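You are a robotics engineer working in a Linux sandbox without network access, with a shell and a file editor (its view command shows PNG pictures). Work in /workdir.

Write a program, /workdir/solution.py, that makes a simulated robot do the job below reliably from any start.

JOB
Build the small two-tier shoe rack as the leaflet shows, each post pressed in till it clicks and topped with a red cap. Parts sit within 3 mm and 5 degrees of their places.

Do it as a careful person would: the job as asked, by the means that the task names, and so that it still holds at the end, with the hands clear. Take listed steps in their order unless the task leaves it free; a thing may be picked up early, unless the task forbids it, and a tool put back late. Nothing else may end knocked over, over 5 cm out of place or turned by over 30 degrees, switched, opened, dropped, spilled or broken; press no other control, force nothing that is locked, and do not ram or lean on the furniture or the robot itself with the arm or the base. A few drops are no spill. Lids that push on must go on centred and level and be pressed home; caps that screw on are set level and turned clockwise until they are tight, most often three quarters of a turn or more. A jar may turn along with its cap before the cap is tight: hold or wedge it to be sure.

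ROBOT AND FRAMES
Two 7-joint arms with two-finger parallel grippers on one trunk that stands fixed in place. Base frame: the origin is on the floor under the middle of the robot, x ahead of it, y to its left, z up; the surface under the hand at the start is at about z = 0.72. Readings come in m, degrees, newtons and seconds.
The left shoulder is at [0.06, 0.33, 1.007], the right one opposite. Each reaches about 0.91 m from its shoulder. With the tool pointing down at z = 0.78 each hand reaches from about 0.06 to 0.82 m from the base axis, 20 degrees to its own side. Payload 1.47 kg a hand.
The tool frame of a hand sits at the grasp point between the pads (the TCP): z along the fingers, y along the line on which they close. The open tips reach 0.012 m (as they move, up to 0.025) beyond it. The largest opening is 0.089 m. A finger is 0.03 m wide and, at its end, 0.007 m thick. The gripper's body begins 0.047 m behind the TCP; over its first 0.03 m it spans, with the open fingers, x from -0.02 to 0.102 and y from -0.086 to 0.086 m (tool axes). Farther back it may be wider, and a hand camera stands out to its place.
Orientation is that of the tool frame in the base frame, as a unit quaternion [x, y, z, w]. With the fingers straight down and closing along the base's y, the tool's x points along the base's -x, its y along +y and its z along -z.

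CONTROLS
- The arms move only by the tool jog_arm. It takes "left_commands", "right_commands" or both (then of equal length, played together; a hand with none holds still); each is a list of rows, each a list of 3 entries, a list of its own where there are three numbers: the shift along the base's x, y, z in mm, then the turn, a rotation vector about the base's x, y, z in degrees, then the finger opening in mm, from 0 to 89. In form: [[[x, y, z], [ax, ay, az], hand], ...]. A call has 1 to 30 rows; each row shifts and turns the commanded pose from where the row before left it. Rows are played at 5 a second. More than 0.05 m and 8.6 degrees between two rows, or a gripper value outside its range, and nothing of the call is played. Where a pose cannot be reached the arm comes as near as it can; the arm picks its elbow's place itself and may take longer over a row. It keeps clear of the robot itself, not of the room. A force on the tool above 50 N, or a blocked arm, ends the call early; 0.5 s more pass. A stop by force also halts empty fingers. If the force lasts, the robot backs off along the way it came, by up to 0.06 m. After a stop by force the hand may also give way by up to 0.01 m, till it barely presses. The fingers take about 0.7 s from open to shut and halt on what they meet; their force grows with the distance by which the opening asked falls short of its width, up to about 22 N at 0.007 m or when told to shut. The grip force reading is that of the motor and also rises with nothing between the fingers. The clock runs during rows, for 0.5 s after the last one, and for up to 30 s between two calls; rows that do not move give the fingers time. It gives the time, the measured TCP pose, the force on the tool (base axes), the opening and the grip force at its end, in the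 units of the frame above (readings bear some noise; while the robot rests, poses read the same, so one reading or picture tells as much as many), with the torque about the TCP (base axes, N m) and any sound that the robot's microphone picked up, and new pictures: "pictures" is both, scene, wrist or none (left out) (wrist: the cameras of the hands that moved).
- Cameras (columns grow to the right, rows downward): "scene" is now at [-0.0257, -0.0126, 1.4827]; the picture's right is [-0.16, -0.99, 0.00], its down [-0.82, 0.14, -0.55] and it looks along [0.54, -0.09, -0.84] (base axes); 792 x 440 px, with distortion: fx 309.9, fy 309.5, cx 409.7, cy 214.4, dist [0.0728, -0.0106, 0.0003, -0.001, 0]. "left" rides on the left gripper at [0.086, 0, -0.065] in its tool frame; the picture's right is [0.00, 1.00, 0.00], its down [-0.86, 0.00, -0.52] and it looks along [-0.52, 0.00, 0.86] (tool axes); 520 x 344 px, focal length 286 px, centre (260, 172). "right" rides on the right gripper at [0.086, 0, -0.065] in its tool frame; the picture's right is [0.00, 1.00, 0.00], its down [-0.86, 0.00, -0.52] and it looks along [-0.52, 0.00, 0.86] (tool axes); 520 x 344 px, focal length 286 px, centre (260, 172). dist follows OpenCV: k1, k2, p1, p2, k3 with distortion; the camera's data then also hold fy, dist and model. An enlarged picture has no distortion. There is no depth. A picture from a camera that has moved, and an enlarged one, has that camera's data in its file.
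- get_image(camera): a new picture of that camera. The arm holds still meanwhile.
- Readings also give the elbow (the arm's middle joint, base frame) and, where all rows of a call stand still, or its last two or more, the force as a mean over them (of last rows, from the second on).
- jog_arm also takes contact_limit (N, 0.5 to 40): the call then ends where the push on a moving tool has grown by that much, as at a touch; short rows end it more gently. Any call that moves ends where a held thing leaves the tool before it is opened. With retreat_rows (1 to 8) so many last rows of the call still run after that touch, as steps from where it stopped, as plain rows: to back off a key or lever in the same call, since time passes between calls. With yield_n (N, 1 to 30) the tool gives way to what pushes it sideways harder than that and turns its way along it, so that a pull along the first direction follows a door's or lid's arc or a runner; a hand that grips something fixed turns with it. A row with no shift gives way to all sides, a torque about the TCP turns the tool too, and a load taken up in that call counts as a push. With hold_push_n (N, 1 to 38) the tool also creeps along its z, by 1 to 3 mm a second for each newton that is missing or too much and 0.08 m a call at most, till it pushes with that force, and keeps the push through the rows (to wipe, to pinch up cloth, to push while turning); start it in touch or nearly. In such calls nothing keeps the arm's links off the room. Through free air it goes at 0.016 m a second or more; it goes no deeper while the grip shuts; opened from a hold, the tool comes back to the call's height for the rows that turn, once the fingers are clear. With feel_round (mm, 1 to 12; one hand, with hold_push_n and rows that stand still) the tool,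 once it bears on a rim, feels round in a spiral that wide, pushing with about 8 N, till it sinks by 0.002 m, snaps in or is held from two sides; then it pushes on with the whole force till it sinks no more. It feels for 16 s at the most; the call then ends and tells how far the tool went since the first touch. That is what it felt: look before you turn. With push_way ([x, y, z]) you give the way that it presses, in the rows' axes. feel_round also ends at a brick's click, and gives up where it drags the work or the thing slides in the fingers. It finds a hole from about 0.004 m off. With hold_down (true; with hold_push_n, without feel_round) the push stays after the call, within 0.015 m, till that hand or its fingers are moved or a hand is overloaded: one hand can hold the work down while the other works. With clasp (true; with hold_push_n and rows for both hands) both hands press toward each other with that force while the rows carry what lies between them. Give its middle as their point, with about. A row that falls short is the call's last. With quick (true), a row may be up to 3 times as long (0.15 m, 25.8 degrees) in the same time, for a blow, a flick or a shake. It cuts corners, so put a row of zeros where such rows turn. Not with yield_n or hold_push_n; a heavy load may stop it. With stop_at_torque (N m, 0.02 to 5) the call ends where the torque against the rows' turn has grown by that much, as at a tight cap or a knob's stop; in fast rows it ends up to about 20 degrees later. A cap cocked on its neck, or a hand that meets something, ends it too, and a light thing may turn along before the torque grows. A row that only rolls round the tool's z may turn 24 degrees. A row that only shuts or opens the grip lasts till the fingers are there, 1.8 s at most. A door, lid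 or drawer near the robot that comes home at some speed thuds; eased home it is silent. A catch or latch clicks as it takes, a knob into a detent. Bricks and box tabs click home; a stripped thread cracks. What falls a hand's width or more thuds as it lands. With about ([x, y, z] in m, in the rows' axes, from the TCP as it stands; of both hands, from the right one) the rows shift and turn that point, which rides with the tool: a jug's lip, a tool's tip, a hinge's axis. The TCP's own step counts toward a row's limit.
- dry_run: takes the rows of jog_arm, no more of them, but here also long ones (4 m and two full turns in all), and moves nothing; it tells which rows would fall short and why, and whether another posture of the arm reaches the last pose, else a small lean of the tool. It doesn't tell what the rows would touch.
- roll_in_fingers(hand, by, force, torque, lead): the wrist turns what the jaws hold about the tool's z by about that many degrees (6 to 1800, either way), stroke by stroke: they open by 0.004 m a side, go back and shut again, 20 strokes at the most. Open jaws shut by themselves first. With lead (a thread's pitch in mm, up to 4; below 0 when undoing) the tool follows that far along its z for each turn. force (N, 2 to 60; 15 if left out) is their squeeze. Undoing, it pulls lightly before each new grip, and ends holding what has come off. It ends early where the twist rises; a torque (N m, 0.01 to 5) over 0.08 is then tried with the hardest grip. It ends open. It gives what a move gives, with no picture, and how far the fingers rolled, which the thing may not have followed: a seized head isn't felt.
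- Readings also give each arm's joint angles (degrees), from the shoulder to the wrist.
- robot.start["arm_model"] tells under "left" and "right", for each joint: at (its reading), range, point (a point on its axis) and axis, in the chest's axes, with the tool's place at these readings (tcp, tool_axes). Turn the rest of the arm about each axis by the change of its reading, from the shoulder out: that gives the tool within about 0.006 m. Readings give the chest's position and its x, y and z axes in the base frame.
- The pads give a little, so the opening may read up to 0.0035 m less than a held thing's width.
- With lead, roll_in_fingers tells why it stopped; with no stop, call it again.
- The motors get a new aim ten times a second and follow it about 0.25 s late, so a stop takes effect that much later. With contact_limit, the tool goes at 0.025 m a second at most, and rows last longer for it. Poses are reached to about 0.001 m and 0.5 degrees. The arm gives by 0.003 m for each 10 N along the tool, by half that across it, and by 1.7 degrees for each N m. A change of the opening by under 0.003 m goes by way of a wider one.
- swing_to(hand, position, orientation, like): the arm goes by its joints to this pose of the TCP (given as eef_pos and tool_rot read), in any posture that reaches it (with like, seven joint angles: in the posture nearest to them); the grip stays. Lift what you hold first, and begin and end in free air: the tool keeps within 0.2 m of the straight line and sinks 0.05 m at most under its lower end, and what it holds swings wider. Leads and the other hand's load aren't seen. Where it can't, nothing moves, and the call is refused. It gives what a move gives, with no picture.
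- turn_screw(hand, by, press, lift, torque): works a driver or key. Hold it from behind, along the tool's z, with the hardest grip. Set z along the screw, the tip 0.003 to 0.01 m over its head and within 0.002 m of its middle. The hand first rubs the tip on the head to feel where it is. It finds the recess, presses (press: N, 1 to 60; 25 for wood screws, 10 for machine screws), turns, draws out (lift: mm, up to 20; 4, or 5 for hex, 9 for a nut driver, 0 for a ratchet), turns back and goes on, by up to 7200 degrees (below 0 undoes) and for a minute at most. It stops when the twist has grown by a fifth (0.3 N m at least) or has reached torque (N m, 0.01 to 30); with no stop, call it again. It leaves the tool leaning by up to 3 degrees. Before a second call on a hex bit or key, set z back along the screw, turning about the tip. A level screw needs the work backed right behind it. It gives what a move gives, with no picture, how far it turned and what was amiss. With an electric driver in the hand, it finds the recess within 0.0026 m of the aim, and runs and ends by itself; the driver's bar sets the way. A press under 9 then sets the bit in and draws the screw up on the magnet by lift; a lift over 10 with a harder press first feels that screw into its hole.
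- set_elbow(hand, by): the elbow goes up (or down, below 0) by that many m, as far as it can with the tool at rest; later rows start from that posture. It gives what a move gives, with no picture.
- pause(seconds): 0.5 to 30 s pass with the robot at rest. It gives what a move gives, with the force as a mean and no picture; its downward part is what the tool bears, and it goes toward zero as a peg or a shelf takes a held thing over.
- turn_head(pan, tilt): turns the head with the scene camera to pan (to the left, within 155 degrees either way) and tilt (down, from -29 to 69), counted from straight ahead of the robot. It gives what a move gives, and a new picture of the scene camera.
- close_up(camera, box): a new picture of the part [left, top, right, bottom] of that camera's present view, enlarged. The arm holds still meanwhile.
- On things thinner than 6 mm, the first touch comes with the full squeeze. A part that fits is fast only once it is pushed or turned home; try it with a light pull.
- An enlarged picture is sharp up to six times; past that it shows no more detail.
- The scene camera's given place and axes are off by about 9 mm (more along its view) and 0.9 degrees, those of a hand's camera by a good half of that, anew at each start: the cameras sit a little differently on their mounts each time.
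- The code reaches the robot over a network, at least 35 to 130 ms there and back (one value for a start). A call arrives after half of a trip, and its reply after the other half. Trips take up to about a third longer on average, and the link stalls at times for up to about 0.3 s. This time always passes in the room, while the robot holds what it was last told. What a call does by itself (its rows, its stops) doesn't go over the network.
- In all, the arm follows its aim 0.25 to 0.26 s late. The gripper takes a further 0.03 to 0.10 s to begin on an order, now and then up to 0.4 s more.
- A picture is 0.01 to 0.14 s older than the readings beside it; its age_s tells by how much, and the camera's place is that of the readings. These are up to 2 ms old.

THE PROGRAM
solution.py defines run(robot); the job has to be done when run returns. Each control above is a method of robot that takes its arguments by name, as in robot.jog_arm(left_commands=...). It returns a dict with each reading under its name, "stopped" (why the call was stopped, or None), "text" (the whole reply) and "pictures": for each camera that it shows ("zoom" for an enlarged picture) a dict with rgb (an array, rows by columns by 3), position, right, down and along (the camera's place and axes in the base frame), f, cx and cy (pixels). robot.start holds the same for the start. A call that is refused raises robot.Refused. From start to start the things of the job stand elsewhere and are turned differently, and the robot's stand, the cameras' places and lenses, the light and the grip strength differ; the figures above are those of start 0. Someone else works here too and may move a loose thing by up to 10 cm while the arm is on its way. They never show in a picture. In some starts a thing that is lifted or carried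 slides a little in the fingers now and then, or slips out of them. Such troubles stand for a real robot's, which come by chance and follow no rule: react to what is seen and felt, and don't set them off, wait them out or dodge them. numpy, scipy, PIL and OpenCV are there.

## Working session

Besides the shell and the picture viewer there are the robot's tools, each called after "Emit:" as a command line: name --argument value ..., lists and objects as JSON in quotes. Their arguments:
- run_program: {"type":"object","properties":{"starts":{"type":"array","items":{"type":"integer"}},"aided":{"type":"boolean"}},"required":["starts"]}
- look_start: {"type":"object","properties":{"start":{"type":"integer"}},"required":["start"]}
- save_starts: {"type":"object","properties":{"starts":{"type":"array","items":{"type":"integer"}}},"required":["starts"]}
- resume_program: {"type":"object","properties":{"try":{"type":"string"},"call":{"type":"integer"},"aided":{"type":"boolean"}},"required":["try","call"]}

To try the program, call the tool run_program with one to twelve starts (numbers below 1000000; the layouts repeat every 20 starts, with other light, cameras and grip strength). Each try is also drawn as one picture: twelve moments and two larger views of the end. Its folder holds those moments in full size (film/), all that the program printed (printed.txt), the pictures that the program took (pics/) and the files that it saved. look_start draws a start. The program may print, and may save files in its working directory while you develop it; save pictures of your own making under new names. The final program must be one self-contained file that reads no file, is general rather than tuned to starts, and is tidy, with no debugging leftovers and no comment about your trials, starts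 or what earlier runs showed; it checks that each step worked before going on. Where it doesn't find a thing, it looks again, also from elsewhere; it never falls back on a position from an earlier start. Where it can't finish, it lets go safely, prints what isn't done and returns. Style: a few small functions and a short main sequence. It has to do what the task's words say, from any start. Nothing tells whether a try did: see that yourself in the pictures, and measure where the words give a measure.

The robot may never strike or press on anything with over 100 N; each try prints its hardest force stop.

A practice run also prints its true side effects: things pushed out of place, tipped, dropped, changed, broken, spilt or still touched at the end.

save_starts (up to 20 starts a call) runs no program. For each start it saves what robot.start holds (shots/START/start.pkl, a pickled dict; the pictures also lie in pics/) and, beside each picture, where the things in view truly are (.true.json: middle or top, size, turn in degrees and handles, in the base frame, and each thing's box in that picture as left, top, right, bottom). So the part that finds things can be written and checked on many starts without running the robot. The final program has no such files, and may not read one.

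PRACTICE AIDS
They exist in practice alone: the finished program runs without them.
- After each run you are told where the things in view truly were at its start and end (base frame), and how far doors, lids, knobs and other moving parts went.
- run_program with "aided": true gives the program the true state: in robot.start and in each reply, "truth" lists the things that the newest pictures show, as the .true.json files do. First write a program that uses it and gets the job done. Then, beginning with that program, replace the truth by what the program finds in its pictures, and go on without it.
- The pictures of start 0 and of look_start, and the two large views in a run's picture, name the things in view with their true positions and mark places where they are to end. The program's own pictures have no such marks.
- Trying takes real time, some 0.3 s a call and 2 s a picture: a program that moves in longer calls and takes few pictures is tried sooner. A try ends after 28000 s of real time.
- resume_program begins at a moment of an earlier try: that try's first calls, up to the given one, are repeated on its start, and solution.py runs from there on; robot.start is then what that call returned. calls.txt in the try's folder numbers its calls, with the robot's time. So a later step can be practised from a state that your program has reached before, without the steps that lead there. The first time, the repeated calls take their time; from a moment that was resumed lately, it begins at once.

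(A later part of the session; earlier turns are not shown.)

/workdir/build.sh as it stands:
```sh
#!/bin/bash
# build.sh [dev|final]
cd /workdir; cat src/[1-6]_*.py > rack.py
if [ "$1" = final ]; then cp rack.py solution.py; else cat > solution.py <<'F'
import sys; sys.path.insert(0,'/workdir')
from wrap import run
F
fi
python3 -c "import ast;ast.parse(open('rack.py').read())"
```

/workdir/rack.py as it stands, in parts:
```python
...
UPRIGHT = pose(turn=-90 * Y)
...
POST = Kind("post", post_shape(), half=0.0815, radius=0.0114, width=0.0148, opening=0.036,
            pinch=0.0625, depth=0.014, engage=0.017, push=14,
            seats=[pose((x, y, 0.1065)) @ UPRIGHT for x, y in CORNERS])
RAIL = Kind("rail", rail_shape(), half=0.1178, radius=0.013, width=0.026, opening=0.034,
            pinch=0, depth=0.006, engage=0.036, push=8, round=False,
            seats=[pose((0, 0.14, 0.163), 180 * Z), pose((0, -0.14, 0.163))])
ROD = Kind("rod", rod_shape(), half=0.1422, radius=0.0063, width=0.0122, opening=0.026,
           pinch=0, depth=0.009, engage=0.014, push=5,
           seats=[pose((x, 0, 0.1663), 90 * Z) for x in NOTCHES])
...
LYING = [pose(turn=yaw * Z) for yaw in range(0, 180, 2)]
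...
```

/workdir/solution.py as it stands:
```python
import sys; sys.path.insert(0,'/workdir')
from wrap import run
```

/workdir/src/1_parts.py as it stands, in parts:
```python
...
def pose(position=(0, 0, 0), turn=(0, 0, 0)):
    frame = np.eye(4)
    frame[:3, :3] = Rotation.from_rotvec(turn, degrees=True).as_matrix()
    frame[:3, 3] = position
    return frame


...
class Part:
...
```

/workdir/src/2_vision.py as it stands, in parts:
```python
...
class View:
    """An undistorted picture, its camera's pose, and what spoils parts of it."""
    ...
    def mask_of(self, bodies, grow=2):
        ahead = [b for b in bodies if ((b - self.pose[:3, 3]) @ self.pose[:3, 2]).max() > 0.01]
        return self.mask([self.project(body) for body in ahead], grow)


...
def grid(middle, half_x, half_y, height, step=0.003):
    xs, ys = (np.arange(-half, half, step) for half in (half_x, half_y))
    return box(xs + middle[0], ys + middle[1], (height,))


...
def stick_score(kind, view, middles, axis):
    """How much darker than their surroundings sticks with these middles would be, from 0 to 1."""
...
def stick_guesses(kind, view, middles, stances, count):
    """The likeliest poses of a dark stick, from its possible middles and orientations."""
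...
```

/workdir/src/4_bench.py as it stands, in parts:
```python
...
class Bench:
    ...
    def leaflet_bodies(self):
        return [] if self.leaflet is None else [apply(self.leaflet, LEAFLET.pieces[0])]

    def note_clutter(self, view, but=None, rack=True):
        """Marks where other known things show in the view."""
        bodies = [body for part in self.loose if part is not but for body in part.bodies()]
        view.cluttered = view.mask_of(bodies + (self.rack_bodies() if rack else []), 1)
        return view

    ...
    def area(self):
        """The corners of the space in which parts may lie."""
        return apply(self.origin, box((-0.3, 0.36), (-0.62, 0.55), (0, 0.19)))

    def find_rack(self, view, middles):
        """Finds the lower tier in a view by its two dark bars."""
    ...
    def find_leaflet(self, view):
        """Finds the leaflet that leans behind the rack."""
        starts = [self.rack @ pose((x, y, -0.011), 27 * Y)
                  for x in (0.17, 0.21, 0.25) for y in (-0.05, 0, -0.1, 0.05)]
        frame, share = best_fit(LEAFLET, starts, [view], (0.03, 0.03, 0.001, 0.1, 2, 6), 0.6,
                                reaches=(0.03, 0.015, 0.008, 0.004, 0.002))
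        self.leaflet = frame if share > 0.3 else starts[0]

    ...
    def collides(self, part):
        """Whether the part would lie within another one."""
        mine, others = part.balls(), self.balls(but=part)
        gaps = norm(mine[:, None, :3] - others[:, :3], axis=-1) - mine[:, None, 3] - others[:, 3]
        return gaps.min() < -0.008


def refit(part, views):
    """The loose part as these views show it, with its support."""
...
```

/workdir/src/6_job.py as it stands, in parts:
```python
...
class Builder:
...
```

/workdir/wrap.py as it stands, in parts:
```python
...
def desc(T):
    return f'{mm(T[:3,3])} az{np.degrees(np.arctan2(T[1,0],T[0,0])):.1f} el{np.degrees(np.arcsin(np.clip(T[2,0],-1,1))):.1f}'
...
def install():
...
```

```bash
cd /workdir && cat src/5_plan.py src/6_job.py
```

```text
# ---------------------------------------------------------------- choosing grasps and ways

TRAVEL_HEIGHT = 0.215  # of the lowest point of a hand, over the board
SPINS = [pose(turn=angle * X) for angle in range(0, 360, 15)]


def grasps(part, board):
    """Tool poses from which the part can be gripped."""
    kind, axis = part.kind, part.pose[:3, 0]
    pinch, tilts, shifts = apply(part.pose, [kind.pinch * X])[0], (0, 12, 24, -12, -24), (0,)
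    if abs(axis[2]) > 0.7:
        yaws = range(0, 360, 15)
    else:
        yaws = np.degrees(np.arctan2(axis[1], axis[0])) + np.array([0, 180])
        if kind in (POST, CAP):
            tilts += (36, 45, 54)
        if kind is RAIL:
            shifts = (0, -0.02, 0.02)
    floor = max(pinch[2] - kind.depth, board + 0.002)
    tools = []
    for yaw, tilt, shift in product(yaws, tilts, shifts):
        tool = tool_turn(yaw, tilt)
        pad = (*(pinch + shift * axis)[:2],
               floor + 0.012 * np.cos(np.radians(tilt)) + 0.015 * abs(np.sin(np.radians(tilt))))
        tools.append((shifted(tool, pad - 0.013 * tool[:3, 2]), 20 * abs(shift)))
    return np.array([tool for tool, _ in tools]), np.array([cost for _, cost in tools])


def equivalents(kind, frames):
    """The poses in which a part of this kind fills these places equally well."""
    turns = SPINS if kind.round else [pose()]
    if kind is ROD:
        turns = turns + [HALF_TURN @ turn for turn in turns]
    return np.array([frame @ turn for frame in frames for turn in turns])


@dataclass
class Plan:
    cost: float
    hand: Hand
    part: Part
    grasp: np.ndarray


class Planner:
    """Weighs tool poses by reach, tilt, twist and the room around the hand."""

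    def __init__(self, bench):
        self.bench = bench

    def high_enough(self, tools):
        """How far tool poses must rise to pass over the rack."""
        corners = np.vstack([box(*ranges) for ranges in hand_boxes(0.04)])
        return self.bench.board + TRAVEL_HEIGHT - apply(tools, corners)[..., 2].min(-1)

    def ways_out(self, tools, kind, slanted):
        """For each pose, the one just clear of the part's seat, and the one at travel height."""
        clear = shifted(tools, (kind.engage + 0.008) * Z)
        away = tools[..., :3, 2] / np.minimum(tools[..., 2:3, 2], -0.3) if slanted else Z
        return clear, shifted(clear, np.maximum(self.high_enough(clear), 0)[..., None] * away)

    def room(self, hand, tools, opening, balls):
        """The least gap around the hand and the forearm in each pose."""
        boxes = hand_boxes(opening)
        corners = np.vstack([box(*ranges) for ranges in boxes[4:]])
        over_board = apply(tools, corners)[..., 2].min(-1) - self.bench.board - 0.008
        wrist = hand.posture(tools)[0]
        forearm = np.stack([wrist + share * (hand.shoulder + 0.15 * Z - wrist)
                            for share in (0, 0.12, 0.24)], axis=1)
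        tall = balls[balls[:, 2] > self.bench.board + 0.02]
        beside = (norm(forearm[:, :, None] - tall[:, :3], axis=-1) - tall[:, 3]).min((1, 2)) - 0.06
        return np.minimum.reduce([box_gaps(tools, boxes, balls), over_board, beside])

    def costs(self, hand, stages, opening, balls):
        """The cost of each option, given as poses at its stages; infinite where it can't be done."""
        _, spare, twist = hand.posture(stages)
        tilt = np.degrees(np.arccos(np.clip(-stages[0, :, 2, 2], -1, 1)))
        spare, cost = spare.min(0), np.full(stages.shape[1], np.inf)
        fine = (spare > 0.006) & (spare < 0.46) & (tilt < 62)
        if fine.any():
            room = np.min([self.room(hand, tools[fine], opening, balls) for tools in stages], axis=0)
            cost[fine] = np.where(room > -0.005, 2 * np.maximum(1 - room / 0.012, 0) ** 2, np.inf)
        return (cost + tilt / 40 + np.maximum(1 - spare / 0.035, 0) ** 2 - 0.4 * spare + 0.2
                + 0.4 * (twist[0] / 180) ** 4)

    def approaches(self, hand, tools, kind, balls):
        """For each tool pose its cost and the poses on the better way out."""
        options = []
        for slanted in (False, True):
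            clear, high = self.ways_out(tools, kind, slanted)
            stages = np.array([tools, clear, (2 * clear + high) / 3, (clear + 2 * high) / 3, high])
            options.append((self.costs(hand, stages, kind.opening, balls) + 0.05 * slanted, high))
            if options[0][0].min() < 0.6 and len(tools) > 1:
                break
        costs, highs = (np.array(values) for values in zip(*options))
        return costs.min(0), clear, highs[costs.argmin(0), np.arange(len(tools))]

    def landing(self, hand, part, grip, goals, near=None):
        """The best tool pose that puts the part at one of the goals: cost, pose, clear, high."""
        tools = goals @ inv(grip)
        tools = tools[tools[:, 2, 2] < -0.45]
        if not len(tools):
            return np.inf, None, None, None
        costs, clear, high = self.approaches(hand, tools, part.kind, self.bench.balls(but=part))
        if near is not None:
            costs = costs + [norm(turn_between(near, tool)) / 60 for tool in tools]
        best = costs.argmin()
        return costs[best], tools[best], clear[best], high[best]

    def plan(self, parts, goals, hands):
        """The best way to bring one of the parts to one of the goals, or None."""
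        options = []
        for hand, part in product(hands, parts):
            tools, extra = grasps(part, self.bench.board)
            costs = extra + self.approaches(hand, tools, part.kind, self.bench.balls(but=part))[0]
            options += [Plan(cost, hand, part, tool) for cost, tool in zip(costs, tools)
                        if np.isfinite(cost)]
        best, weighed = None, {}
        for option in sorted(options, key=lambda option: option.cost):
            if best and option.cost > best.cost:
                break
            grip = inv(option.grasp) @ option.part.pose
            key = (option.hand, *np.round(grip[:3, 0], 1), *np.round(grip[:3, 3], 2))
            if key not in weighed:
                weighed[key] = self.landing(option.hand, option.part, grip, goals)[0]
            option.cost += weighed[key]
            if option.cost < (best.cost if best else np.inf):
                best = option
        return best

    def viewpoints(self, hand, point, but=None):
        """Tool poses at travel height whose camera looks at the point, with their costs."""
        tools = np.array([shifted(tool_turn(yaw, tilt), point) @ HAND_CAMERA @ pose(-0.34 * Z)
                          for yaw in range(0, 360, 30) for tilt in (0, 15, 30)])
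        tools = shifted(tools, point - tools[:, :3, 3] - 0.34 * tools[:, :3, 2]) @ inv(HAND_CAMERA)
        sight = (tools @ HAND_CAMERA)[:, :3, 2]
        tools = shifted(tools, np.maximum(self.high_enough(tools), 0)[:, None] * sight / sight[:, 2:])
        balls = self.bench.balls(but)
        costs = self.costs(hand, tools[None], WIDE_OPEN, balls + (0, 0, 0, 0.01))
        if but is not None:
            line = [((-0.008, 0.008), (-0.008, 0.008), (0, 0.31))]
            costs += 1.5 * (box_gaps(tools @ HAND_CAMERA, line, balls) < 0.004)
        return tools, costs

    def way(self, hand, end, load=None):
        """Targets that bring the hand, and a load given as (part, grip), safely to the end."""
        start, balls = hand.pose, self.bench.balls(but=load and load[0])
        vias = [(*apply(self.bench.rack, [(x, y, 0)])[0, :2], max(start[2, 3], end[2, 3]) + up)
                for up in (0, 0.07, 0.14) for x in (0, -0.2, 0.06) for y in (0, -0.24, 0.24)]
        ways = sorted(([shifted(tool, via - tool[:3, 3]) for tool in (start, end)] + [end]
                       for via in vias),
                      key=lambda way: distance(start, way[0]) + distance(way[0], end))
        best = -np.inf, None
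        for way in [[end]] + ways:
            poses = hand.route(way, 0.02)
            gaps = self.room(hand, poses, float(hand.reading("opening")), balls)
            if load:
                kind = load[0].kind
                body = [((-kind.half, kind.half), *[(-kind.radius, kind.radius)] * 2)]
                gaps = np.minimum(gaps, box_gaps(poses @ load[1], body, balls))
            margins = np.minimum(gaps, hand.posture(poses)[1] + 0.012)
            best = max(best, (margins.min(), way), key=lambda option: option[0])
            if best[0] > min(0.018, margins[0] - 0.003, margins[-1] - 0.003):
                break
        return best[1]


# ---------------------------------------------------------------- the job

GRIP_SLACK = (0.008, 0.0004, 0.008, 0.4, 8, 0.3)  # a held part slides and swings between the pads
ATTEMPTS = 12                                     # setbacks allowed in one step


class Builder:
    def __init__(self, robot):
        self.rig = Rig(robot)
        self.bench = Bench(self.rig)
        self.planner = Planner(self.bench)
        self.load = None  # (part, its pose in the tool's frame) while one is held

    def travel(self, hand, end):
        """Brings one hand to a pose at travel height, with the other one out of the way."""
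        for other in self.rig.hands:
            if other is not hand:
                self.park(other)
        arrived = hand.move(*self.planner.way(hand, end, self.load))
        self.check_load(hand)
        if not arrived:
            raise Setback("the arm was stopped on its way")

    def park(self, hand):
        if distance(hand.pose, hand.rest) > 0.03:
            rise = self.planner.high_enough(hand.pose)
            if rise > 0.005:
                hand.move(shifted(hand.pose, rise * Z), step=0.02)
            hand.move(*self.planner.way(hand, hand.rest))

    def check_load(self, hand):
        if self.load and not hand.holds(self.load[0].kind):
            name, self.load = self.load[0].kind.name, None
            raise Setback(f"a {name} is not in the fingers")

    def rack_view(self, camera, extra=()):
        corners = apply(self.bench.rack, box((-0.13, 0.13), (-0.165, 0.165), (0, 0.2)))
        return self.bench.note_clutter(self.rig.view(camera, [*corners, *extra]), rack=False)

    def prepare(self):
        """Clears the view, finds the rack and calibrates the three cameras on it."""
        bench, rig = self.bench, self.rig
        for hand in rig.hands:
            hand.unfold()
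        for pan, tilt in ((0, 55), (25, 50), (-25, 50), (0, 40), (0, 66)):
            rig.call("turn_head", pan=pan, tilt=tilt)
            middle = View(rig.pictures["scene"], pose())
            middle = middle.point_at(middle.centre, BOARD_HEIGHT)
            view = rig.view("scene", box((-0.3, 0.3), (-0.45, 0.45), (0,)) + middle)
            if bench.find_rack(view, grid(middle, 0.33, 0.45, BOARD_HEIGHT + 0.012)):
                break
        else:
            raise Setback("the lower tier was not found")
        bench.origin = bench.rack
        bench.find_leaflet(rig.view("scene", bench.area()))
        views = [self.rack_view("scene")]
        for hand in rig.hands:
            views += self.views_round_rack(hand)
        slack = {"left": (0.005, 0.5), "right": (0.005, 0.5), "scene": (0.01, 1)}
        if bench.calibrate(views, slack, (0.015, 0.015, 0.003, 0.02, 0.02, 2),
                           (0.02, 0.012, 0.008, 0.004, 0.002, 0.0012, 0.0012)) < 0.6:
            raise Setback("the cameras do not agree on the rack")
        bench.origin = bench.rack
        self.park(rig.hands[-1])
        bench.find_leaflet(rig.view("scene", bench.area()))

    def views_round_rack(self, hand):
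        """Pictures of the rack from a few well spread sides and tilts."""
        tools, costs = self.planner.viewpoints(hand, self.bench.rack[:3, 3] + 0.02 * Z)
        tools, chosen = tools[costs < 2.5], []
        while len(chosen) < 4:
            chosen.append(max(tools, key=lambda tool: min(
                [norm(turn_between(tool, other)) + 3 * abs(tool[2, 2] - other[2, 2]) * 90
                 for other in chosen] or [-abs(hand.posture(tool)[2])])))
        views = []
        for tool in sorted(chosen, key=lambda tool: hand.posture(tool)[2]):
            self.travel(hand, tool)
            views.append(self.rack_view(hand.side))
        return views

    def look_around(self, kind):
        """Surveys the bench with the scene camera and, if it shows no such part, with the hands'."""
        bench = self.bench
        for hand in self.rig.hands:
            self.park(hand)
        view = self.rig.view("scene", bench.area())
        bench.follow_rack(view)
        bench.survey(view)
        for y, x in product((-0.4, -0.2, 0, 0.2, 0.4), (-0.12, 0.1)):
            if not bench.loose_parts(kind):
                point = apply(bench.origin, [(x, y, 0)])[0]
                hand = self.rig.hand("left" if point[1] > 0 else "right")
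                if self.go_and_face(hand, point):
                    bench.survey(self.rig.view(hand.side, bench.area()), [kind])

    def go_and_face(self, hand, point, part=None, near=None):
        """Points the hand's camera at a spot, if the arm can."""
        tools, costs = self.planner.viewpoints(hand, point, part)
        near = hand.pose if near is None else near
        costs += [norm(turn_between(near, tool)) / 120 for tool in tools]
        if np.isfinite(costs.min()):
            self.travel(hand, tools[costs.argmin()])
        return np.isfinite(costs.min())

    def part_view(self, camera, part, margin=0.015):
        corners = np.vstack([part.balls()[:, :3] + shift for shift in box(*[(-1, 1)] * 3)
                             * (part.kind.radius + margin)])
        return self.bench.note_clutter(self.rig.view(camera, corners), but=part)

    def examine(self, plan):
        """Takes a close look at the part before it is gripped."""
        hand, part = plan.hand, plan.part
        hand.asked = WIDE_OPEN
        if not self.go_and_face(hand, part.pose[:3, 3], part, plan.grasp):
            raise Setback(f"no way to look at a {part.kind.name}")
        seen, share = refit(part, [self.part_view(hand.side, part)])
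        if share < 0.55:
            self.bench.loose.remove(part)
            raise Setback(f"a {part.kind.name} is not where it was")
        part.pose = seen.pose

    def pick(self, plan):
        hand, part, grasp = plan.hand, plan.part, plan.grasp
        kind = part.kind
        _, (clear,), (high,) = self.planner.approaches(hand, grasp[None], kind,
                                                       self.bench.balls(but=part))
        hand.asked = kind.opening
        self.travel(hand, high)
        above = shifted(grasp, 0.03 * Z)
        hand.move(clear if clear[2, 3] > above[2, 3] else above, step=0.025)
        hand.settle(above)
        if not hand.lower(0.03, force=4, step=0.003):
            hand.move(shifted(hand.pose, 0.001 * Z))
            if hand.pose[2, 3] - grasp[2, 3] > 0.009:
                hand.move(clear, high, step=0.025)
                raise Setback(f"the fingers met something beside a {kind.name}")
        hand.fingers(0)
        self.bench.loose.remove(part)
        self.load = part, inv(hand.pose) @ part.pose
        if not hand.holds(kind):
            hand.fingers(kind.opening)
        hand.move(clear, step=0.008)
        hand.move(high, step=0.025)
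        self.check_load(hand)

    def measure_load(self, hand):
        """Sees how the part sits in the fingers, and whether the rack has moved."""
        part, grip = self.load
        kind, tool = part.kind, hand.pose
        part.pose = tool @ grip
        scene = self.rack_view("scene", part.balls()[:, :3] + 0.03 * Z)
        scene.cluttered |= scene.mask_of(part.bodies(), 4)
        self.bench.follow_rack(scene)
        views = [self.bench.note_clutter(scene)]
        if kind is not ROD:
            views.append(self.part_view(hand.side, part))
        starts = [tool @ pose(turn=swing * Y) @ grip @ pose(slide * X)
                  for swing, slide in sorted(product((0, -5, 5, -11, 11), (0, -0.01, 0.01, -0.022, 0.022)),
                                             key=lambda s: abs(s[0]) / 6 + abs(s[1]) * 100)]
        part.pose, share = best_fit(kind.shape, starts, views, GRIP_SLACK, 0.7,
                                    axes=tool @ pose(0.013 * Z))
        self.check_load(hand)
        if share < 0.4:
            raise Setback(f"the {kind.name} in the fingers was not made out")
        self.load = part, inv(tool) @ part.pose

    def landing(self, hand, frames, near=None):
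        part, grip = self.load
        cost, *poses = self.planner.landing(hand, part, grip, equivalents(part.kind, frames), near)
        if not np.isfinite(cost):
            raise Setback(f"the {part.kind.name} cannot be brought to its place as it is held")
        return poses

    def set_in(self, hand, seat):
        """Puts the held part into a seat of the rack and presses it home."""
        kind, bench = self.load[0].kind, self.bench
        for _ in range(4):
            tool, clear, high = self.landing(hand, [bench.rack @ kind.seats[seat]])
            aside = (bench.rack[:3, 3] - tool[:3, 3]) * (0, 0.35, 0) * (kind is POST)
            self.travel(hand, shifted(high, aside))
            self.measure_load(hand)
            tool, clear, high = self.landing(hand, [bench.rack @ kind.seats[seat]], hand.pose)
            self.travel(hand, high)
            hand.settle(shifted(tool, (kind.engage + 0.004) * Z))
            self.check_load(hand)
            self.rig.sounds.clear()
            if hand.lower(0.012, force=3.5, step=0.001):
                hand.lower(kind.engage - 0.007, force=6, step=0.002)
            if hand.pose[2, 3] - tool[2, 3] < 0.006 and self.pressed_home(hand, kind, tool):
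                self.release(hand, clear, high)
                return
            hand.move(clear, high, step=0.008)
            self.check_load(hand)
        raise Setback(f"a {kind.name} would not go in")

    def pressed_home(self, hand, kind, tool):
        for force in (kind.push, 1.6 * kind.push):
            hand.press(force)
            clicked = any("snap" in sound or "click" in sound for sound in self.rig.sounds)
            if clicked if kind is POST else hand.pose[2, 3] - tool[2, 3] < 0.0025:
                return True
        return False

    def release(self, hand, clear, high):
        kind, self.load = self.load[0].kind, None
        hand.play([(0.00025 * max(hand.reading("contact_force")[2] - 1, 0) * Z, 0 * Z)])
        hand.fingers(kind.opening)
        hand.move(shifted(hand.pose, (clear[2, 3] - hand.pose[2, 3]) * Z), high, step=0.02)

    def set_down(self, hand, frames):
        """Lays the held part down on the board, in one of these poses."""
        part, grip = self.load
        tool, clear, high = self.landing(hand, frames)
        self.travel(hand, high)
        hand.move(clear, step=0.02)
        hand.lower(clear[2, 3] - tool[2, 3] + 0.004, force=3, step=0.002)
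        self.bench.loose.append(Part(part.kind, hand.pose @ grip))
        self.release(hand, clear, high)

    def free_places(self, part):
        """Poses in which the part could rest on the board beside the rack, the roomiest first."""
        kind, balls = part.kind, self.bench.balls(but=part)
        spots = [(-0.163, y, 90) for y in np.arange(-0.21, 0.22, 0.07)]
        spots += [(x, y, 0) for x in (-0.06, 0) for y in (-0.215, -0.245, -0.275)]
        stances = [pose(), HALF_TURN] + [UPRIGHT] * (kind is CAP)
        height = 0.011 if kind is RAIL else kind.radius
        frames = np.array([self.bench.origin @ pose((x, y, height), yaw * Z) @ stance
                           for x, y, yaw in spots for stance in stances])
        gaps = box_gaps(frames, [((-kind.half, kind.half), *[(-kind.radius, kind.radius)] * 2)], balls)
        return [frames[k] for k in np.argsort(-np.minimum(gaps, 0.04), kind="stable") if gaps[k] > 0.012]

    def choose(self, kind, seat):
        """A plan that brings a loose part to the seat, or else to a place on the way there."""
        parts, hands = self.bench.loose_parts(kind), self.rig.hands
        goals = equivalents(kind, [self.bench.rack @ kind.seats[seat]])
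        best = self.planner.plan(parts, goals, hands), None
        cost = best[0].cost if best[0] else np.inf
        for part in parts if cost > 4 else []:
            others, self.bench.loose = self.bench.loose, [p for p in self.bench.loose if p is not part]
            for place in self.free_places(part):
                onward = self.planner.plan([Part(kind, place)], goals, hands)
                first = onward and self.planner.plan([part], equivalents(kind, [place]), hands)
                if first and first.cost + onward.cost + 1 < cost:
                    best, cost = (first, place), first.cost + onward.cost + 1
            self.bench.loose = others
        if best[0] is None:
            raise Setback(f"no {kind.name} was found that can be taken")
        return best

    def confirm(self, hand, kind, seat):
        """Looks whether the part sits in its place, and measures the rack anew with it."""
        bench = self.bench
        place = bench.rack @ kind.seats[seat]
        hand.asked = WIDE_OPEN
        self.go_and_face(hand, place[:3, 3] if kind is not POST else place[:3, 3] - 0.04 * Z)
        views = [self.rack_view(hand.side), self.rack_view("scene")]
        bench.built.append((kind, seat))
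        bench.calibrate(views, {"scene": (0.002, 0.2)}, FLAT_SLACK, (0.004, 0.002, 0.0012))
        bench.built.pop()
        place = bench.rack @ kind.seats[seat]
        views = [bench.note_clutter(view, rack=kind is not CAP) for view in views]
        frame = fit(kind.shape, place, views, (0.003, 0.003, 0.003, 2, 2, 2))
        lean = np.degrees(np.arccos(min(frame[:3, 0] @ place[:3, 0], 1)))
        if support(kind.shape, frame, views) < 0.4 or distance(frame, place) > 0.003 or lean > 5:
            raise Setback(f"a {kind.name} does not sit in its place")
        bench.built.append((kind, seat))

    def add_part(self, kind, seat):
        """Takes one part a stage further: into its seat or, where need be, to a better place."""
        plan, stop = self.choose(kind, seat)
        self.examine(plan)
        goal = self.bench.rack @ kind.seats[seat] if stop is None else stop
        plan = self.planner.plan([plan.part], equivalents(kind, [goal]), [plan.hand])
        if plan is None:
            raise Setback(f"a {kind.name} lies otherwise than it seemed")
        try:
            self.pick(plan)
            if stop is None:
                self.set_in(plan.hand, seat)
                self.confirm(plan.hand, kind, seat)
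            else:
                self.set_down(plan.hand, [stop])
        finally:
            if self.load:
                self.set_down(plan.hand, self.free_places(self.load[0]))

    def do_step(self, kind):
        setbacks, stale = 0, True
        while self.bench.open_seats(kind):
            try:
                if stale or not self.bench.loose_parts(kind):
                    self.look_around(kind)
                stale = False
                self.add_part(kind, self.bench.open_seats(kind)[0])
            except Setback as setback:
                print(f"Trying again: {setback}.")
                setbacks, stale = setbacks + 1, True
                if setbacks > ATTEMPTS:
                    raise

    def finish(self):
        for hand in self.rig.hands:
            self.park(hand)
        left = [f"{len(self.bench.open_seats(kind))} {kind.name}(s)" for kind in STEPS
                if self.bench.open_seats(kind)]
        print("Not fitted: " + ", ".join(left) if left else "The shoe rack is built.")


def run(robot):
    builder = Builder(robot)
    try:
        builder.prepare()
        for kind in STEPS:
            builder.do_step(kind)
    except (Setback, robot.Refused) as reason:
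        print(f"Stopped: {reason}.")
    builder.finish()
```

```bash
cd /workdir && cat wrap.py t1.py pr.sh mont.py show.py
```

```text
"""Development wrapper: logs calls, estimates against the truth, and overlays."""
import pickle,time,traceback,os,numpy as np,cv2,rack
from rack import *
LOG=[]; OUT=None; CALLS=[]; TRUTH={}; N=[0]; T=[0]; DIR='.'
def log(*a):
    OUT.write(f'{N[0]:3d} {T[0]:5.0f} '+' '.join(str(x) for x in a)+'\n'); OUT.flush()
def slim(r):
    r=dict(r); r['pictures']={k:{a:(cv2.imencode('.png',b)[1] if a=='rgb' else b) for a,b in v.items()} for k,v in (r.get('pictures') or {}).items()}; return r
class Proxy:
    def __init__(s,robot): s.r=robot; s.start=robot.start; s.Refused=robot.Refused; CALLS.append(('start',{},slim(robot.start)))
    def __getattr__(s,name):
        def f(**k):
            r=getattr(s.r,name)(**k); N[0]+=1; T[0]=r.get('time',T[0]); CALLS.append((name,k,slim(r)))
            if r.get('pictures') and 'truth' in r: TRUTH['t']=r['truth']
            odd=[l for l in r['text'].split('\n') if l and not l.startswith(('left_','right_','left joints','right joints','time','chest','head')) and 'has an f' not in l and 'as much as was asked' not in l]
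            if odd: log('  !',name,' | '.join(odd)[:200])
            return r
        return f
def mm(v): return np.round(np.array(v)*1000,1).tolist()
def err(name,T):
    L=[t for t in TRUTH.get('t',[]) if name in t['name']]
    if not L: return ''
    t=min(L,key=lambda t:norm(np.array(t['centre'])-T[:3,3])); d=T[:3,3]-t['centre']+((0,0,.021) if name=='tier' else 0*Z)
    return f"err{mm(d)} yaw{t['yaw']} tilt{t['tilt']}"
def desc(T):
    return f'{mm(T[:3,3])} az{np.degrees(np.arctan2(T[1,0],T[0,0])):.1f} el{np.degrees(np.arcsin(np.clip(T[2,0],-1,1))):.1f}'
def tool(T): return f'yaw{(np.degrees(np.arctan2(-T[0,1],T[1,1])))%360:.0f} tilt{np.degrees(np.arcsin(T[2,0])):.0f}'
def draw(items,v,g=.7):
    im=(255*(v.rgb[...,::-1]/255.)**g).astype(np.uint8).copy(); im[v.covered>0]=im[v.covered>0]*.75+(50,0,0)
    for shape,T in items:
        seen=inv(v.pose)@T; e=match_edges(shape,v,seen,.002); ok=(abs(e.misfit(v,seen))<np.maximum(.0008,e.scale))&(e.strength>0)
        for p,o in zip(v.pixels(apply(seen,e.points)),ok): cv2.circle(im,tuple(np.round(p*16).astype(int)),14,(0,255,0) if o else (255,0,255),-1,cv2.LINE_AA,4)
    return im
def save(tag,items,views):
    for k,v in enumerate(views): cv2.imwrite(f'{DIR}/dbg_{N[0]:03d}_{tag}{k}.jpg',draw(items,v))
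def hook(owner,name,after=None,before=None):
    f=getattr(owner,name)
    def g(*a,**k):
        if before: before(*a,**k)
        r=f(*a,**k)
        if after: after(r,*a,**k)
        return r
    setattr(owner,name,g)
LAST={}
def install():
    hook(View,'__init__',lambda r,v,p,m:setattr(v,'rgb',p['rgb']))
    hook(rack,'support',lambda r,shape,frame,views,marks_only=False:marks_only or LAST.update(s=r,shape=shape,frame=frame,views=views))
    hook(Setback,'__init__',lambda r,s,m:log('SETBACK',m))
    def cal(r,b,views,ms,*a):
        log('  cal',round(r,2),desc(b.rack),err('tier',b.rack),{c[0]:mm(b.rig.mounts[c][:3,3]) for c in ms} if len(ms)>1 else '')
        if len(ms)>1 or r<.6: save('cal',[(b.rack_shape(),b.rack)],views)
    hook(Bench,'calibrate',cal)
    hook(Bench,'find_leaflet',lambda r,b,v:(log('  leaflet',desc(b.leaflet),round(support(LEAFLET,b.leaflet,[v]),2))))
    def sur(r,b,v,*a):
        log('survey',v.camera,' '.join(f"{p.kind.name}{np.round(p.pose[:2,3]*1000).astype(int).tolist()}"+(f'{np.degrees(np.arctan2(p.pose[1,0],p.pose[0,0])):.0f}' if p.kind is RAIL else '') for p in b.loose),'missing',[b.missing(k) for k in STEPS])
        v.cluttered=v.mask([]); save('survey',[(p.kind.shape,p.pose) for p in b.loose],[v])
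    hook(Bench,'survey',sur)
    hook(Builder,'choose',lambda r,b,k,s:log('CHOOSE',k.name,s,r[0].hand.side,f'{r[0].cost:.2f}',desc(r[0].part.pose),tool(r[0].grasp),'' if r[1] is None else 'via '+desc(r[1])))
    def ex(r,b,p): log('  examined',f"{LAST['s']:.2f}",desc(p.part.pose),err(p.part.kind.name,p.part.pose))
    hook(Builder,'examine',ex)
    def rf(r,part,views):
        if views[0].camera!='scene' and getattr(views[0],'close',0): save('look',[(part.kind.shape,r[0].pose)],views); log('  look',round(r[1],2)) if r[1]<.6 else 0
    hook(rack,'refit',rf)
    hook(Builder,'part_view',lambda r,*a,**k:setattr(r,'close',1))
    hook(Builder,'pick',lambda r,b,p:log('  picked',tool(p.grasp),p.hand.reading('opening')))
    def ml0(b,h): LAST['grip']=b.load[1].copy()
    def ml(r,b,h):
        p,g=b.load; d=g@inv(LAST['grip']); v=LAST['views']
        log('  held',[round(support(p.kind.shape,p.pose,[x]),2) for x in v],'slid',mm(g[:3,3]-LAST['grip'][:3,3]),np.round(turn_between(LAST['grip'],g),1).tolist(),err(p.kind.name,p.pose),'rack',mm(b.bench.rack[:2,3]),tool(h.pose))
        save('held',[(p.kind.shape,p.pose)],v)
    hook(Builder,'measure_load',ml,ml0)
    hook(Hand,'lower',lambda r,h,d,force,step:r or log('    touch',mm(h.pose[2,3]),h.reading('contact_force').tolist()))
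    hook(Builder,'pressed_home',lambda r,b,h,k,t:log('  pressed',r,mm(h.pose[:3,3]-t[:3,3]),h.reading('contact_force').tolist()))
    def cf(r,b,h,k,s):
        log('  confirmed',f"{LAST['s']:.2f}",mm(LAST['frame'][:3,3]-(b.bench.rack@k.seats[s])[:3,3]),err(k.name,b.bench.rack@k.seats[s])); save('conf',[(k.shape,LAST['frame'])],LAST['views'])
    hook(Builder,'confirm',cf)
def run(robot):
    global OUT
    OUT=open(f'{DIR}/log.txt','w'); install(); t=time.time(); c=time.process_time()
    try: rack.run(Proxy(robot))
    except Exception: log(traceback.format_exc()[-1500:]); print('CRASH')
    finally:
        log('END real',round(time.time()-t),'cpu',round(time.process_time()-c)); pickle.dump(CALLS,open(f'{DIR}/calls.pkl','wb'))
import pickle,time,wrap
from wrap import *
import sys
wrap.OUT=sys.stdout; wrap.DIR='/tmp'; install()
D=pickle.load(open('runs/006_start0/views.pkl','rb'))
x=pickle.load(open('cal0.pkl','rb'))
class Rb: start=pickle.load(open('shots/0/start.pkl','rb'))
b=Builder(Rb); B=b.bench
v=View(D[1][2],pose(x[16:19],np.degrees(x[19:22]))); v.camera='scene'; t=time.time()
print(B.find_rack(v,grid((.5,0),.33,.45,.743)),B.rack[:3,3],time.time()-t); B.origin=B.rack
B.find_leaflet(v); print(time.time()-t); B.survey(v); print(time.time()-t)
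for k in STEPS:
    for s in range(len(k.seats)):
        p,stop=b.choose(k,s); B.loose.remove(p.part); B.built.append((k,s)); print(round(time.time()-t,1))
print([b.planner.viewpoints(h,B.rack[:3,3])[1].round(1) for h in b.rig.hands])
#!/bin/bash
d=$(ls -d runs/* | tail -1); [ -n "$2" ] && d=$(ls -d runs/$2*); echo $d; cut -c1-${1:-230} $d/printed.txt
import sys,cv2,numpy as np
# usage: mont.py out cols width gamma files...
out,cols,w,g=sys.argv[1],int(sys.argv[2]),int(sys.argv[3]),float(sys.argv[4])
ims=[]
for f in sys.argv[5:]:
    im=cv2.imread(f); h=int(im.shape[0]*w/im.shape[1]); im=cv2.resize(im,(w,h),interpolation=cv2.INTER_AREA if w<im.shape[1] else cv2.INTER_CUBIC)
    im=(255*(im/255.)**g).astype(np.uint8)
    cv2.putText(im,'/'.join(f.split('/')[-3:])[-34:-4],(2,11),0,0.4,(255,255,0),1); ims.append(im)
H=max(i.shape[0] for i in ims); ims=[np.pad(i,((0,H-i.shape[0]),(0,0),(0,0))) for i in ims]
while len(ims)%cols: ims.append(ims[0]*0)
cv2.imwrite(out,np.vstack([np.hstack(ims[i:i+cols]) for i in range(0,len(ims),cols)]))
import pickle,cv2,numpy as np,sys
V=pickle.load(open(sys.argv[1],'rb'))
if len(sys.argv)==2: print([(i,v[0]) for i,v in enumerate(V)]); sys.exit()
cols,w=int(sys.argv[2]),int(sys.argv[3]); ims=[]
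for i in map(int,sys.argv[4:]):
    im=V[i][2]['rgb'][...,::-1]; im=cv2.resize(im,(w,int(w*344/520)),interpolation=cv2.INTER_AREA); im=(255*(im/255.)**.75).astype(np.uint8); cv2.putText(im,f'{i} {V[i][0]}',(3,14),0,.5,(0,255,255),1); ims.append(im)
while len(ims)%cols: ims.append(ims[0]*0)
cv2.imwrite('m.png',np.vstack([np.hstack(ims[i:i+cols]) for i in range(0,len(ims),cols)]))
```

```bash
cd /workdir && ./build.sh dev && python3 t1.py 2>&1 | tail -30 && ls /tmp/dbg* && cp /tmp/dbg_000_survey0.jpg m.jpg && python3 -c "
import cv2; im=cv2.imread('m.jpg'); print(im.shape); cv2.imwrite('m.png',cv2.resize(im,None,fx=1.7,fy=1.7,interpolation=cv2.INTER_CUBIC))"
```

```text
True [ 0.46263067 -0.03062919  0.731     ] 1.9415192604064941
  0     0   leaflet [632.0, -68.3, 719.1] az-5.0 el-30.6 1.0
1.9558053016662598
  0     0 survey scene post[542, -372] post[472, -373] post[403, -373] rail[506, -331]-178 rod[426, 331] rod[489, -503] rod[589, -468] cap[305, -110] cap[293, 105] cap[290, -249] cap[266, -34] missing [1, 1, 1, 0]
10.034142971038818
  0     0 CHOOSE post 0 right 0.46 [402.6, -372.9, 813.3] az63.5 el89.3 yaw180 tilt-0 
10.8
  0     0 CHOOSE post 1 right 0.26 [471.9, -372.6, 813.3] az61.1 el89.3 yaw180 tilt-0 
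11.3
  0     0 CHOOSE post 2 right 0.28 [541.6, -372.4, 813.2] az68.5 el89.4 yaw180 tilt-0 
11.5
  0     0 SETBACK no post was found that can be taken
Traceback (most recent call last):
  File "/workdir/t1.py", line 14, in <module>
    p,stop=b.choose(k,s); B.loose.remove(p.part); B.built.append((k,s)); print(round(time.time()-t,1))
           ~~~~~~~~^^^^^
  File "/workdir/wrap.py", line 40, in g
    r=f(*a,**k)
  File "/workdir/rack.py", line 1230, in choose
    raise Setback(f"no {kind.name} was found that can be taken")
rack.Setback: no post was found that can be taken
/tmp/dbg_000_survey0.jpg
(441, 792, 3)
```

View /workdir/m.png

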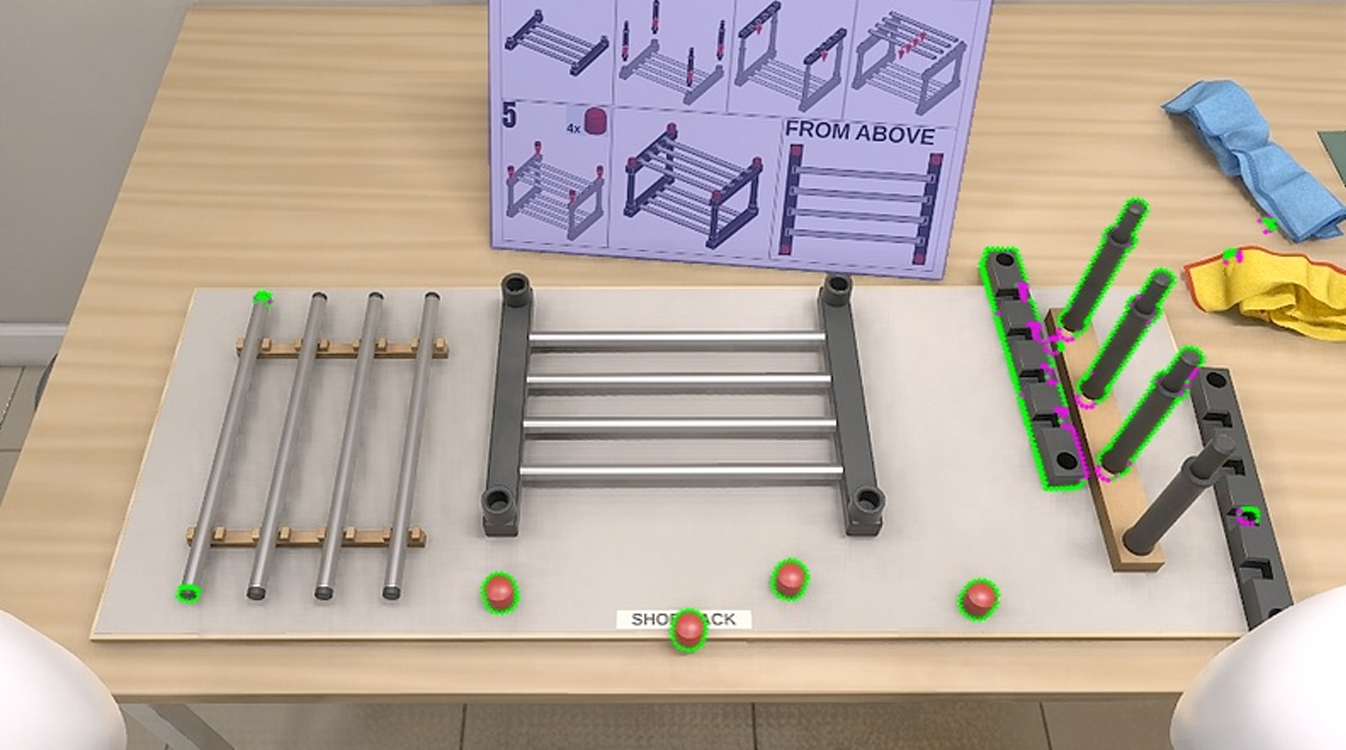

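```bash
cd /workdir && cat > t2.py <<'E'
import pickle,time,wrap,json
from wrap import *
import sys
wrap.OUT=sys.stdout; wrap.DIR='/tmp'; install()
D=pickle.load(open('runs/006_start0/views.pkl','rb'))
x=pickle.load(open('cal0.pkl','rb'))
class Rb: start=pickle.load(open('shots/0/start.pkl','rb'))
b=Builder(Rb); B=b.bench
v=View(D[1][2],pose(x[16:19],np.degrees(x[19:22]))); v.camera='scene'; t=time.time()
B.find_rack(v,grid((.5,0),.33,.45,.743)); B.origin=B.rack
B.find_leaflet(v); v.covered |= v.mask_of(B.leaflet_bodies(), 1); B.note_clutter(v)
c=B.area()
for kind,st,h in ((ROD,LYING,.016),(POST,[UPRIGHT],.0825),(RAIL,LYING,.011)):
    mid=grid(c.mean(0), *np.ptp(c, axis=0)[:2] / 2, B.board+h)
    for g in stick_guesses(kind,v,mid,st,14):
        p,s=refit(Part(kind,g),[v])
        print(kind.name,desc(g),stick_score(kind,v,g[None,:3,3],g[:3,0]).round(2),'->',desc(p.pose),round(s,2),B.collides(p))
E
python3 t2.py; ls shots/0 shots/0/pics; python3 -c "
import json;d=json.load(open('/workdir/shots/0/pics/000_scene.true.json'))
for t in (d if isinstance(d,list) else d['things']): print(t['name'],t['centre'],t['size'],t['yaw'])"
```

```text
  0     0   leaflet [632.0, -68.3, 719.1] az-5.0 el-30.6 1.0
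rod [533.2, -426.4, 747.0] az130.0 el0.0 [1.] -> [529.3, -424.1, 746.7] az129.9 el1.8 0.31 False
rod [416.2, -492.4, 747.0] az168.0 el0.0 [1.] -> [412.7, -490.9, 747.0] az169.0 el-0.3 0.36 False
rod [494.2, -462.4, 747.0] az130.0 el0.0 [1.] -> [495.0, -461.0, 747.0] az128.5 el-0.5 0.52 False
rod [575.2, -525.4, 747.0] az158.0 el0.0 [1.] -> [578.0, -526.7, 747.6] az159.7 el-2.9 0.5 False
rod [350.2, -375.4, 747.0] az132.0 el0.0 [1.] -> [346.3, -375.5, 746.8] az133.7 el1.9 0.41 False
rod [395.2, -357.4, 747.0] az10.0 el0.0 [0.99] -> [389.6, -350.5, 746.2] az8.4 el-2.6 0.5 False
rod [461.2, -435.4, 747.0] az124.0 el0.0 [0.99] -> [460.2, -435.2, 746.7] az123.6 el2.2 0.42 False
rod [425.2, 329.6, 747.0] az0.0 el0.0 [0.99] -> [425.8, 330.6, 746.6] az0.6 el-1.4 0.93 False
rod [362.2, -153.4, 747.0] az40.0 el0.0 [0.99] -> [357.1, -147.2, 747.7] az43.5 el1.9 0.22 False
rod [365.2, -351.4, 747.0] az142.0 el0.0 [0.98] -> [362.9, -353.2, 746.8] az143.6 el1.5 0.43 False
rod [488.2, -501.4, 747.0] az166.0 el0.0 [0.98] -> [488.9, -502.7, 747.0] az164.4 el1.2 0.63 False
rod [401.2, 107.6, 747.0] az144.0 el0.0 [0.98] -> [398.3, 101.9, 746.4] az145.1 el4.7 0.49 True
rod [401.2, -27.4, 747.0] az40.0 el0.0 [0.98] -> [398.0, -21.6, 746.7] az40.3 el-0.5 0.38 False
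rod [449.2, -387.4, 747.0] az24.0 el0.0 [0.98] -> [451.4, -392.3, 746.8] az23.4 el-1.0 0.2 False
post [473.2, -378.4, 813.5] az0.0 el90.0 [1.] -> [471.9, -372.6, 813.3] az61.1 el89.3 0.85 False
post [545.2, -378.4, 813.5] az0.0 el90.0 [1.] -> [541.6, -372.4, 813.2] az68.5 el89.4 0.87 False
post [401.2, -375.4, 813.5] az0.0 el90.0 [0.97] -> [402.6, -372.9, 813.3] az63.5 el89.3 0.83 False
post [533.2, -360.4, 813.5] az0.0 el90.0 [0.96] -> [529.1, -364.0, 813.4] az56.5 el89.6 0.56 False
post [326.2, -360.4, 813.5] az0.0 el90.0 [0.95] -> [322.9, -362.4, 813.5] az38.0 el89.6 0.6 False
post [464.2, -360.4, 813.5] az0.0 el90.0 [0.95] -> [460.0, -363.4, 813.6] az33.3 el89.7 0.59 False
post [335.2, -381.4, 813.5] az0.0 el90.0 [0.94] -> [337.4, -378.2, 813.5] az52.4 el89.6 0.57 False
post [386.2, -357.4, 813.5] az0.0 el90.0 [0.92] -> [388.8, -360.5, 813.6] az27.6 el89.7 0.56 False
post [443.2, -357.4, 813.5] az0.0 el90.0 [0.9] -> [448.8, -354.8, 813.4] az-154.9 el89.9 0.4 False
post [509.2, -357.4, 813.5] az0.0 el90.0 [0.89] -> [514.8, -354.6, 813.5] az-104.1 el90.0 0.42 False
post [476.2, -318.4, 813.5] az0.0 el90.0 [0.8] -> [476.3, -323.0, 813.6] az-118.6 el89.6 0.22 False
post [413.2, -336.4, 813.5] az0.0 el90.0 [0.76] -> [418.7, -332.4, 813.5] az-71.1 el90.0 0.23 False
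post [356.2, -387.4, 813.5] az0.0 el90.0 [0.71] -> [350.7, -391.3, 813.5] az51.0 el89.6 0.31 False
post [494.2, -336.4, 813.5] az0.0 el90.0 [0.71] -> [495.7, -341.7, 813.4] az-143.1 el89.8 0.44 False
rail [578.2, -393.4, 742.0] az144.0 el0.0 [0.95] -> [581.2, -397.3, 742.2] az-35.0 el2.4 0.38 False
rail [392.2, -468.4, 742.0] az176.0 el0.0 [0.94] -> [391.9, -470.6, 741.5] az175.3 el-0.2 0.57 False
rail [518.2, -399.4, 742.0] az140.0 el0.0 [0.94] -> [515.3, -403.7, 742.2] az-39.7 el2.3 0.3 False
rail [491.2, -396.4, 742.0] az144.0 el0.0 [0.92] -> [493.2, -394.0, 742.2] az-35.2 el2.4 0.3 False
rail [512.2, -327.4, 742.0] az2.0 el0.0 [0.91] -> [506.0, -331.1, 741.4] az-178.0 el0.7 0.76 False
rail [593.2, -411.4, 742.0] az150.0 el0.0 [0.9] -> [590.8, -408.8, 741.7] az-31.4 el0.6 0.24 False
rail [530.2, -417.4, 742.0] az136.0 el0.0 [0.9] -> [532.0, -419.0, 741.7] az-40.3 el-1.5 0.29 False
rail [257.2, -12.4, 742.0] az90.0 el0.0 [0.9] -> [261.2, -12.6, 741.6] az90.2 el0.2 0.46 False
rail [554.2, -384.4, 742.0] az144.0 el0.0 [0.89] -> [558.8, -385.5, 742.3] az-33.6 el2.8 0.16 False
rail [401.2, 326.6, 742.0] az0.0 el0.0 [0.89] -> [401.1, 329.9, 741.5] az0.8 el-2.2 0.24 False
rail [449.2, 323.6, 742.0] az2.0 el0.0 [0.89] -> [448.6, 326.8, 741.7] az3.3 el-1.4 0.27 False
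rail [428.2, -354.4, 742.0] az0.0 el0.0 [0.88] -> [431.9, -351.1, 741.4] az179.4 el3.0 0.18 False
rail [428.2, -36.4, 742.0] az90.0 el0.0 [0.86] -> [428.2, -35.0, 742.3] az-90.0 el-0.4 0.18 False
rail [254.2, 272.6, 742.0] az90.0 el0.0 [0.84] -> [253.9, 272.5, 741.5] az86.3 el-2.2 0.19 False
shots/0:
pics
start.pkl

shots/0/pics:
000_left.json
000_left.png
000_left.true.json
000_right.json
000_right.png
000_right.true.json
000_scene.json
000_scene.png
000_scene.true.json
notched rail [0.382, -0.469, 0.742] [0.027, 0.237, 0.022] 85.0
notched rail [0.514, -0.332, 0.742] [0.027, 0.237, 0.022] 92.0
steel rod [0.44, 0.186, 0.747] [0.285, 0.013, 0.013] 0.0
steel rod [0.44, 0.236, 0.747] [0.285, 0.013, 0.013] 0.0
steel rod [0.44, 0.286, 0.747] [0.285, 0.013, 0.013] 0.0
steel rod [0.44, 0.336, 0.747] [0.285, 0.013, 0.013] 0.0
red end cap [0.275, -0.033, 0.742] [0.024, 0.024, 0.023] -86.0
red end cap [0.304, 0.107, 0.742] [0.024, 0.024, 0.023] -153.0
red end cap [0.314, -0.11, 0.742] [0.024, 0.024, 0.023] -21.0
red end cap [0.298, -0.249, 0.742] [0.024, 0.024, 0.023] -161.0
round post [0.34, -0.375, 0.813] [0.023, 0.023, 0.163] -90.0
round post [0.41, -0.375, 0.813] [0.023, 0.023, 0.163] -90.0
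round post [0.48, -0.375, 0.813] [0.023, 0.023, 0.163] -90.0
round post [0.55, -0.375, 0.813] [0.023, 0.023, 0.163] -90.0
lower tier [0.47, -0.03, 0.752] [0.306, 0.236, 0.042] -90.0
shoe rack work board [0.44, -0.03, 0.734] [0.88, 0.335, 0.029] -90.0
```

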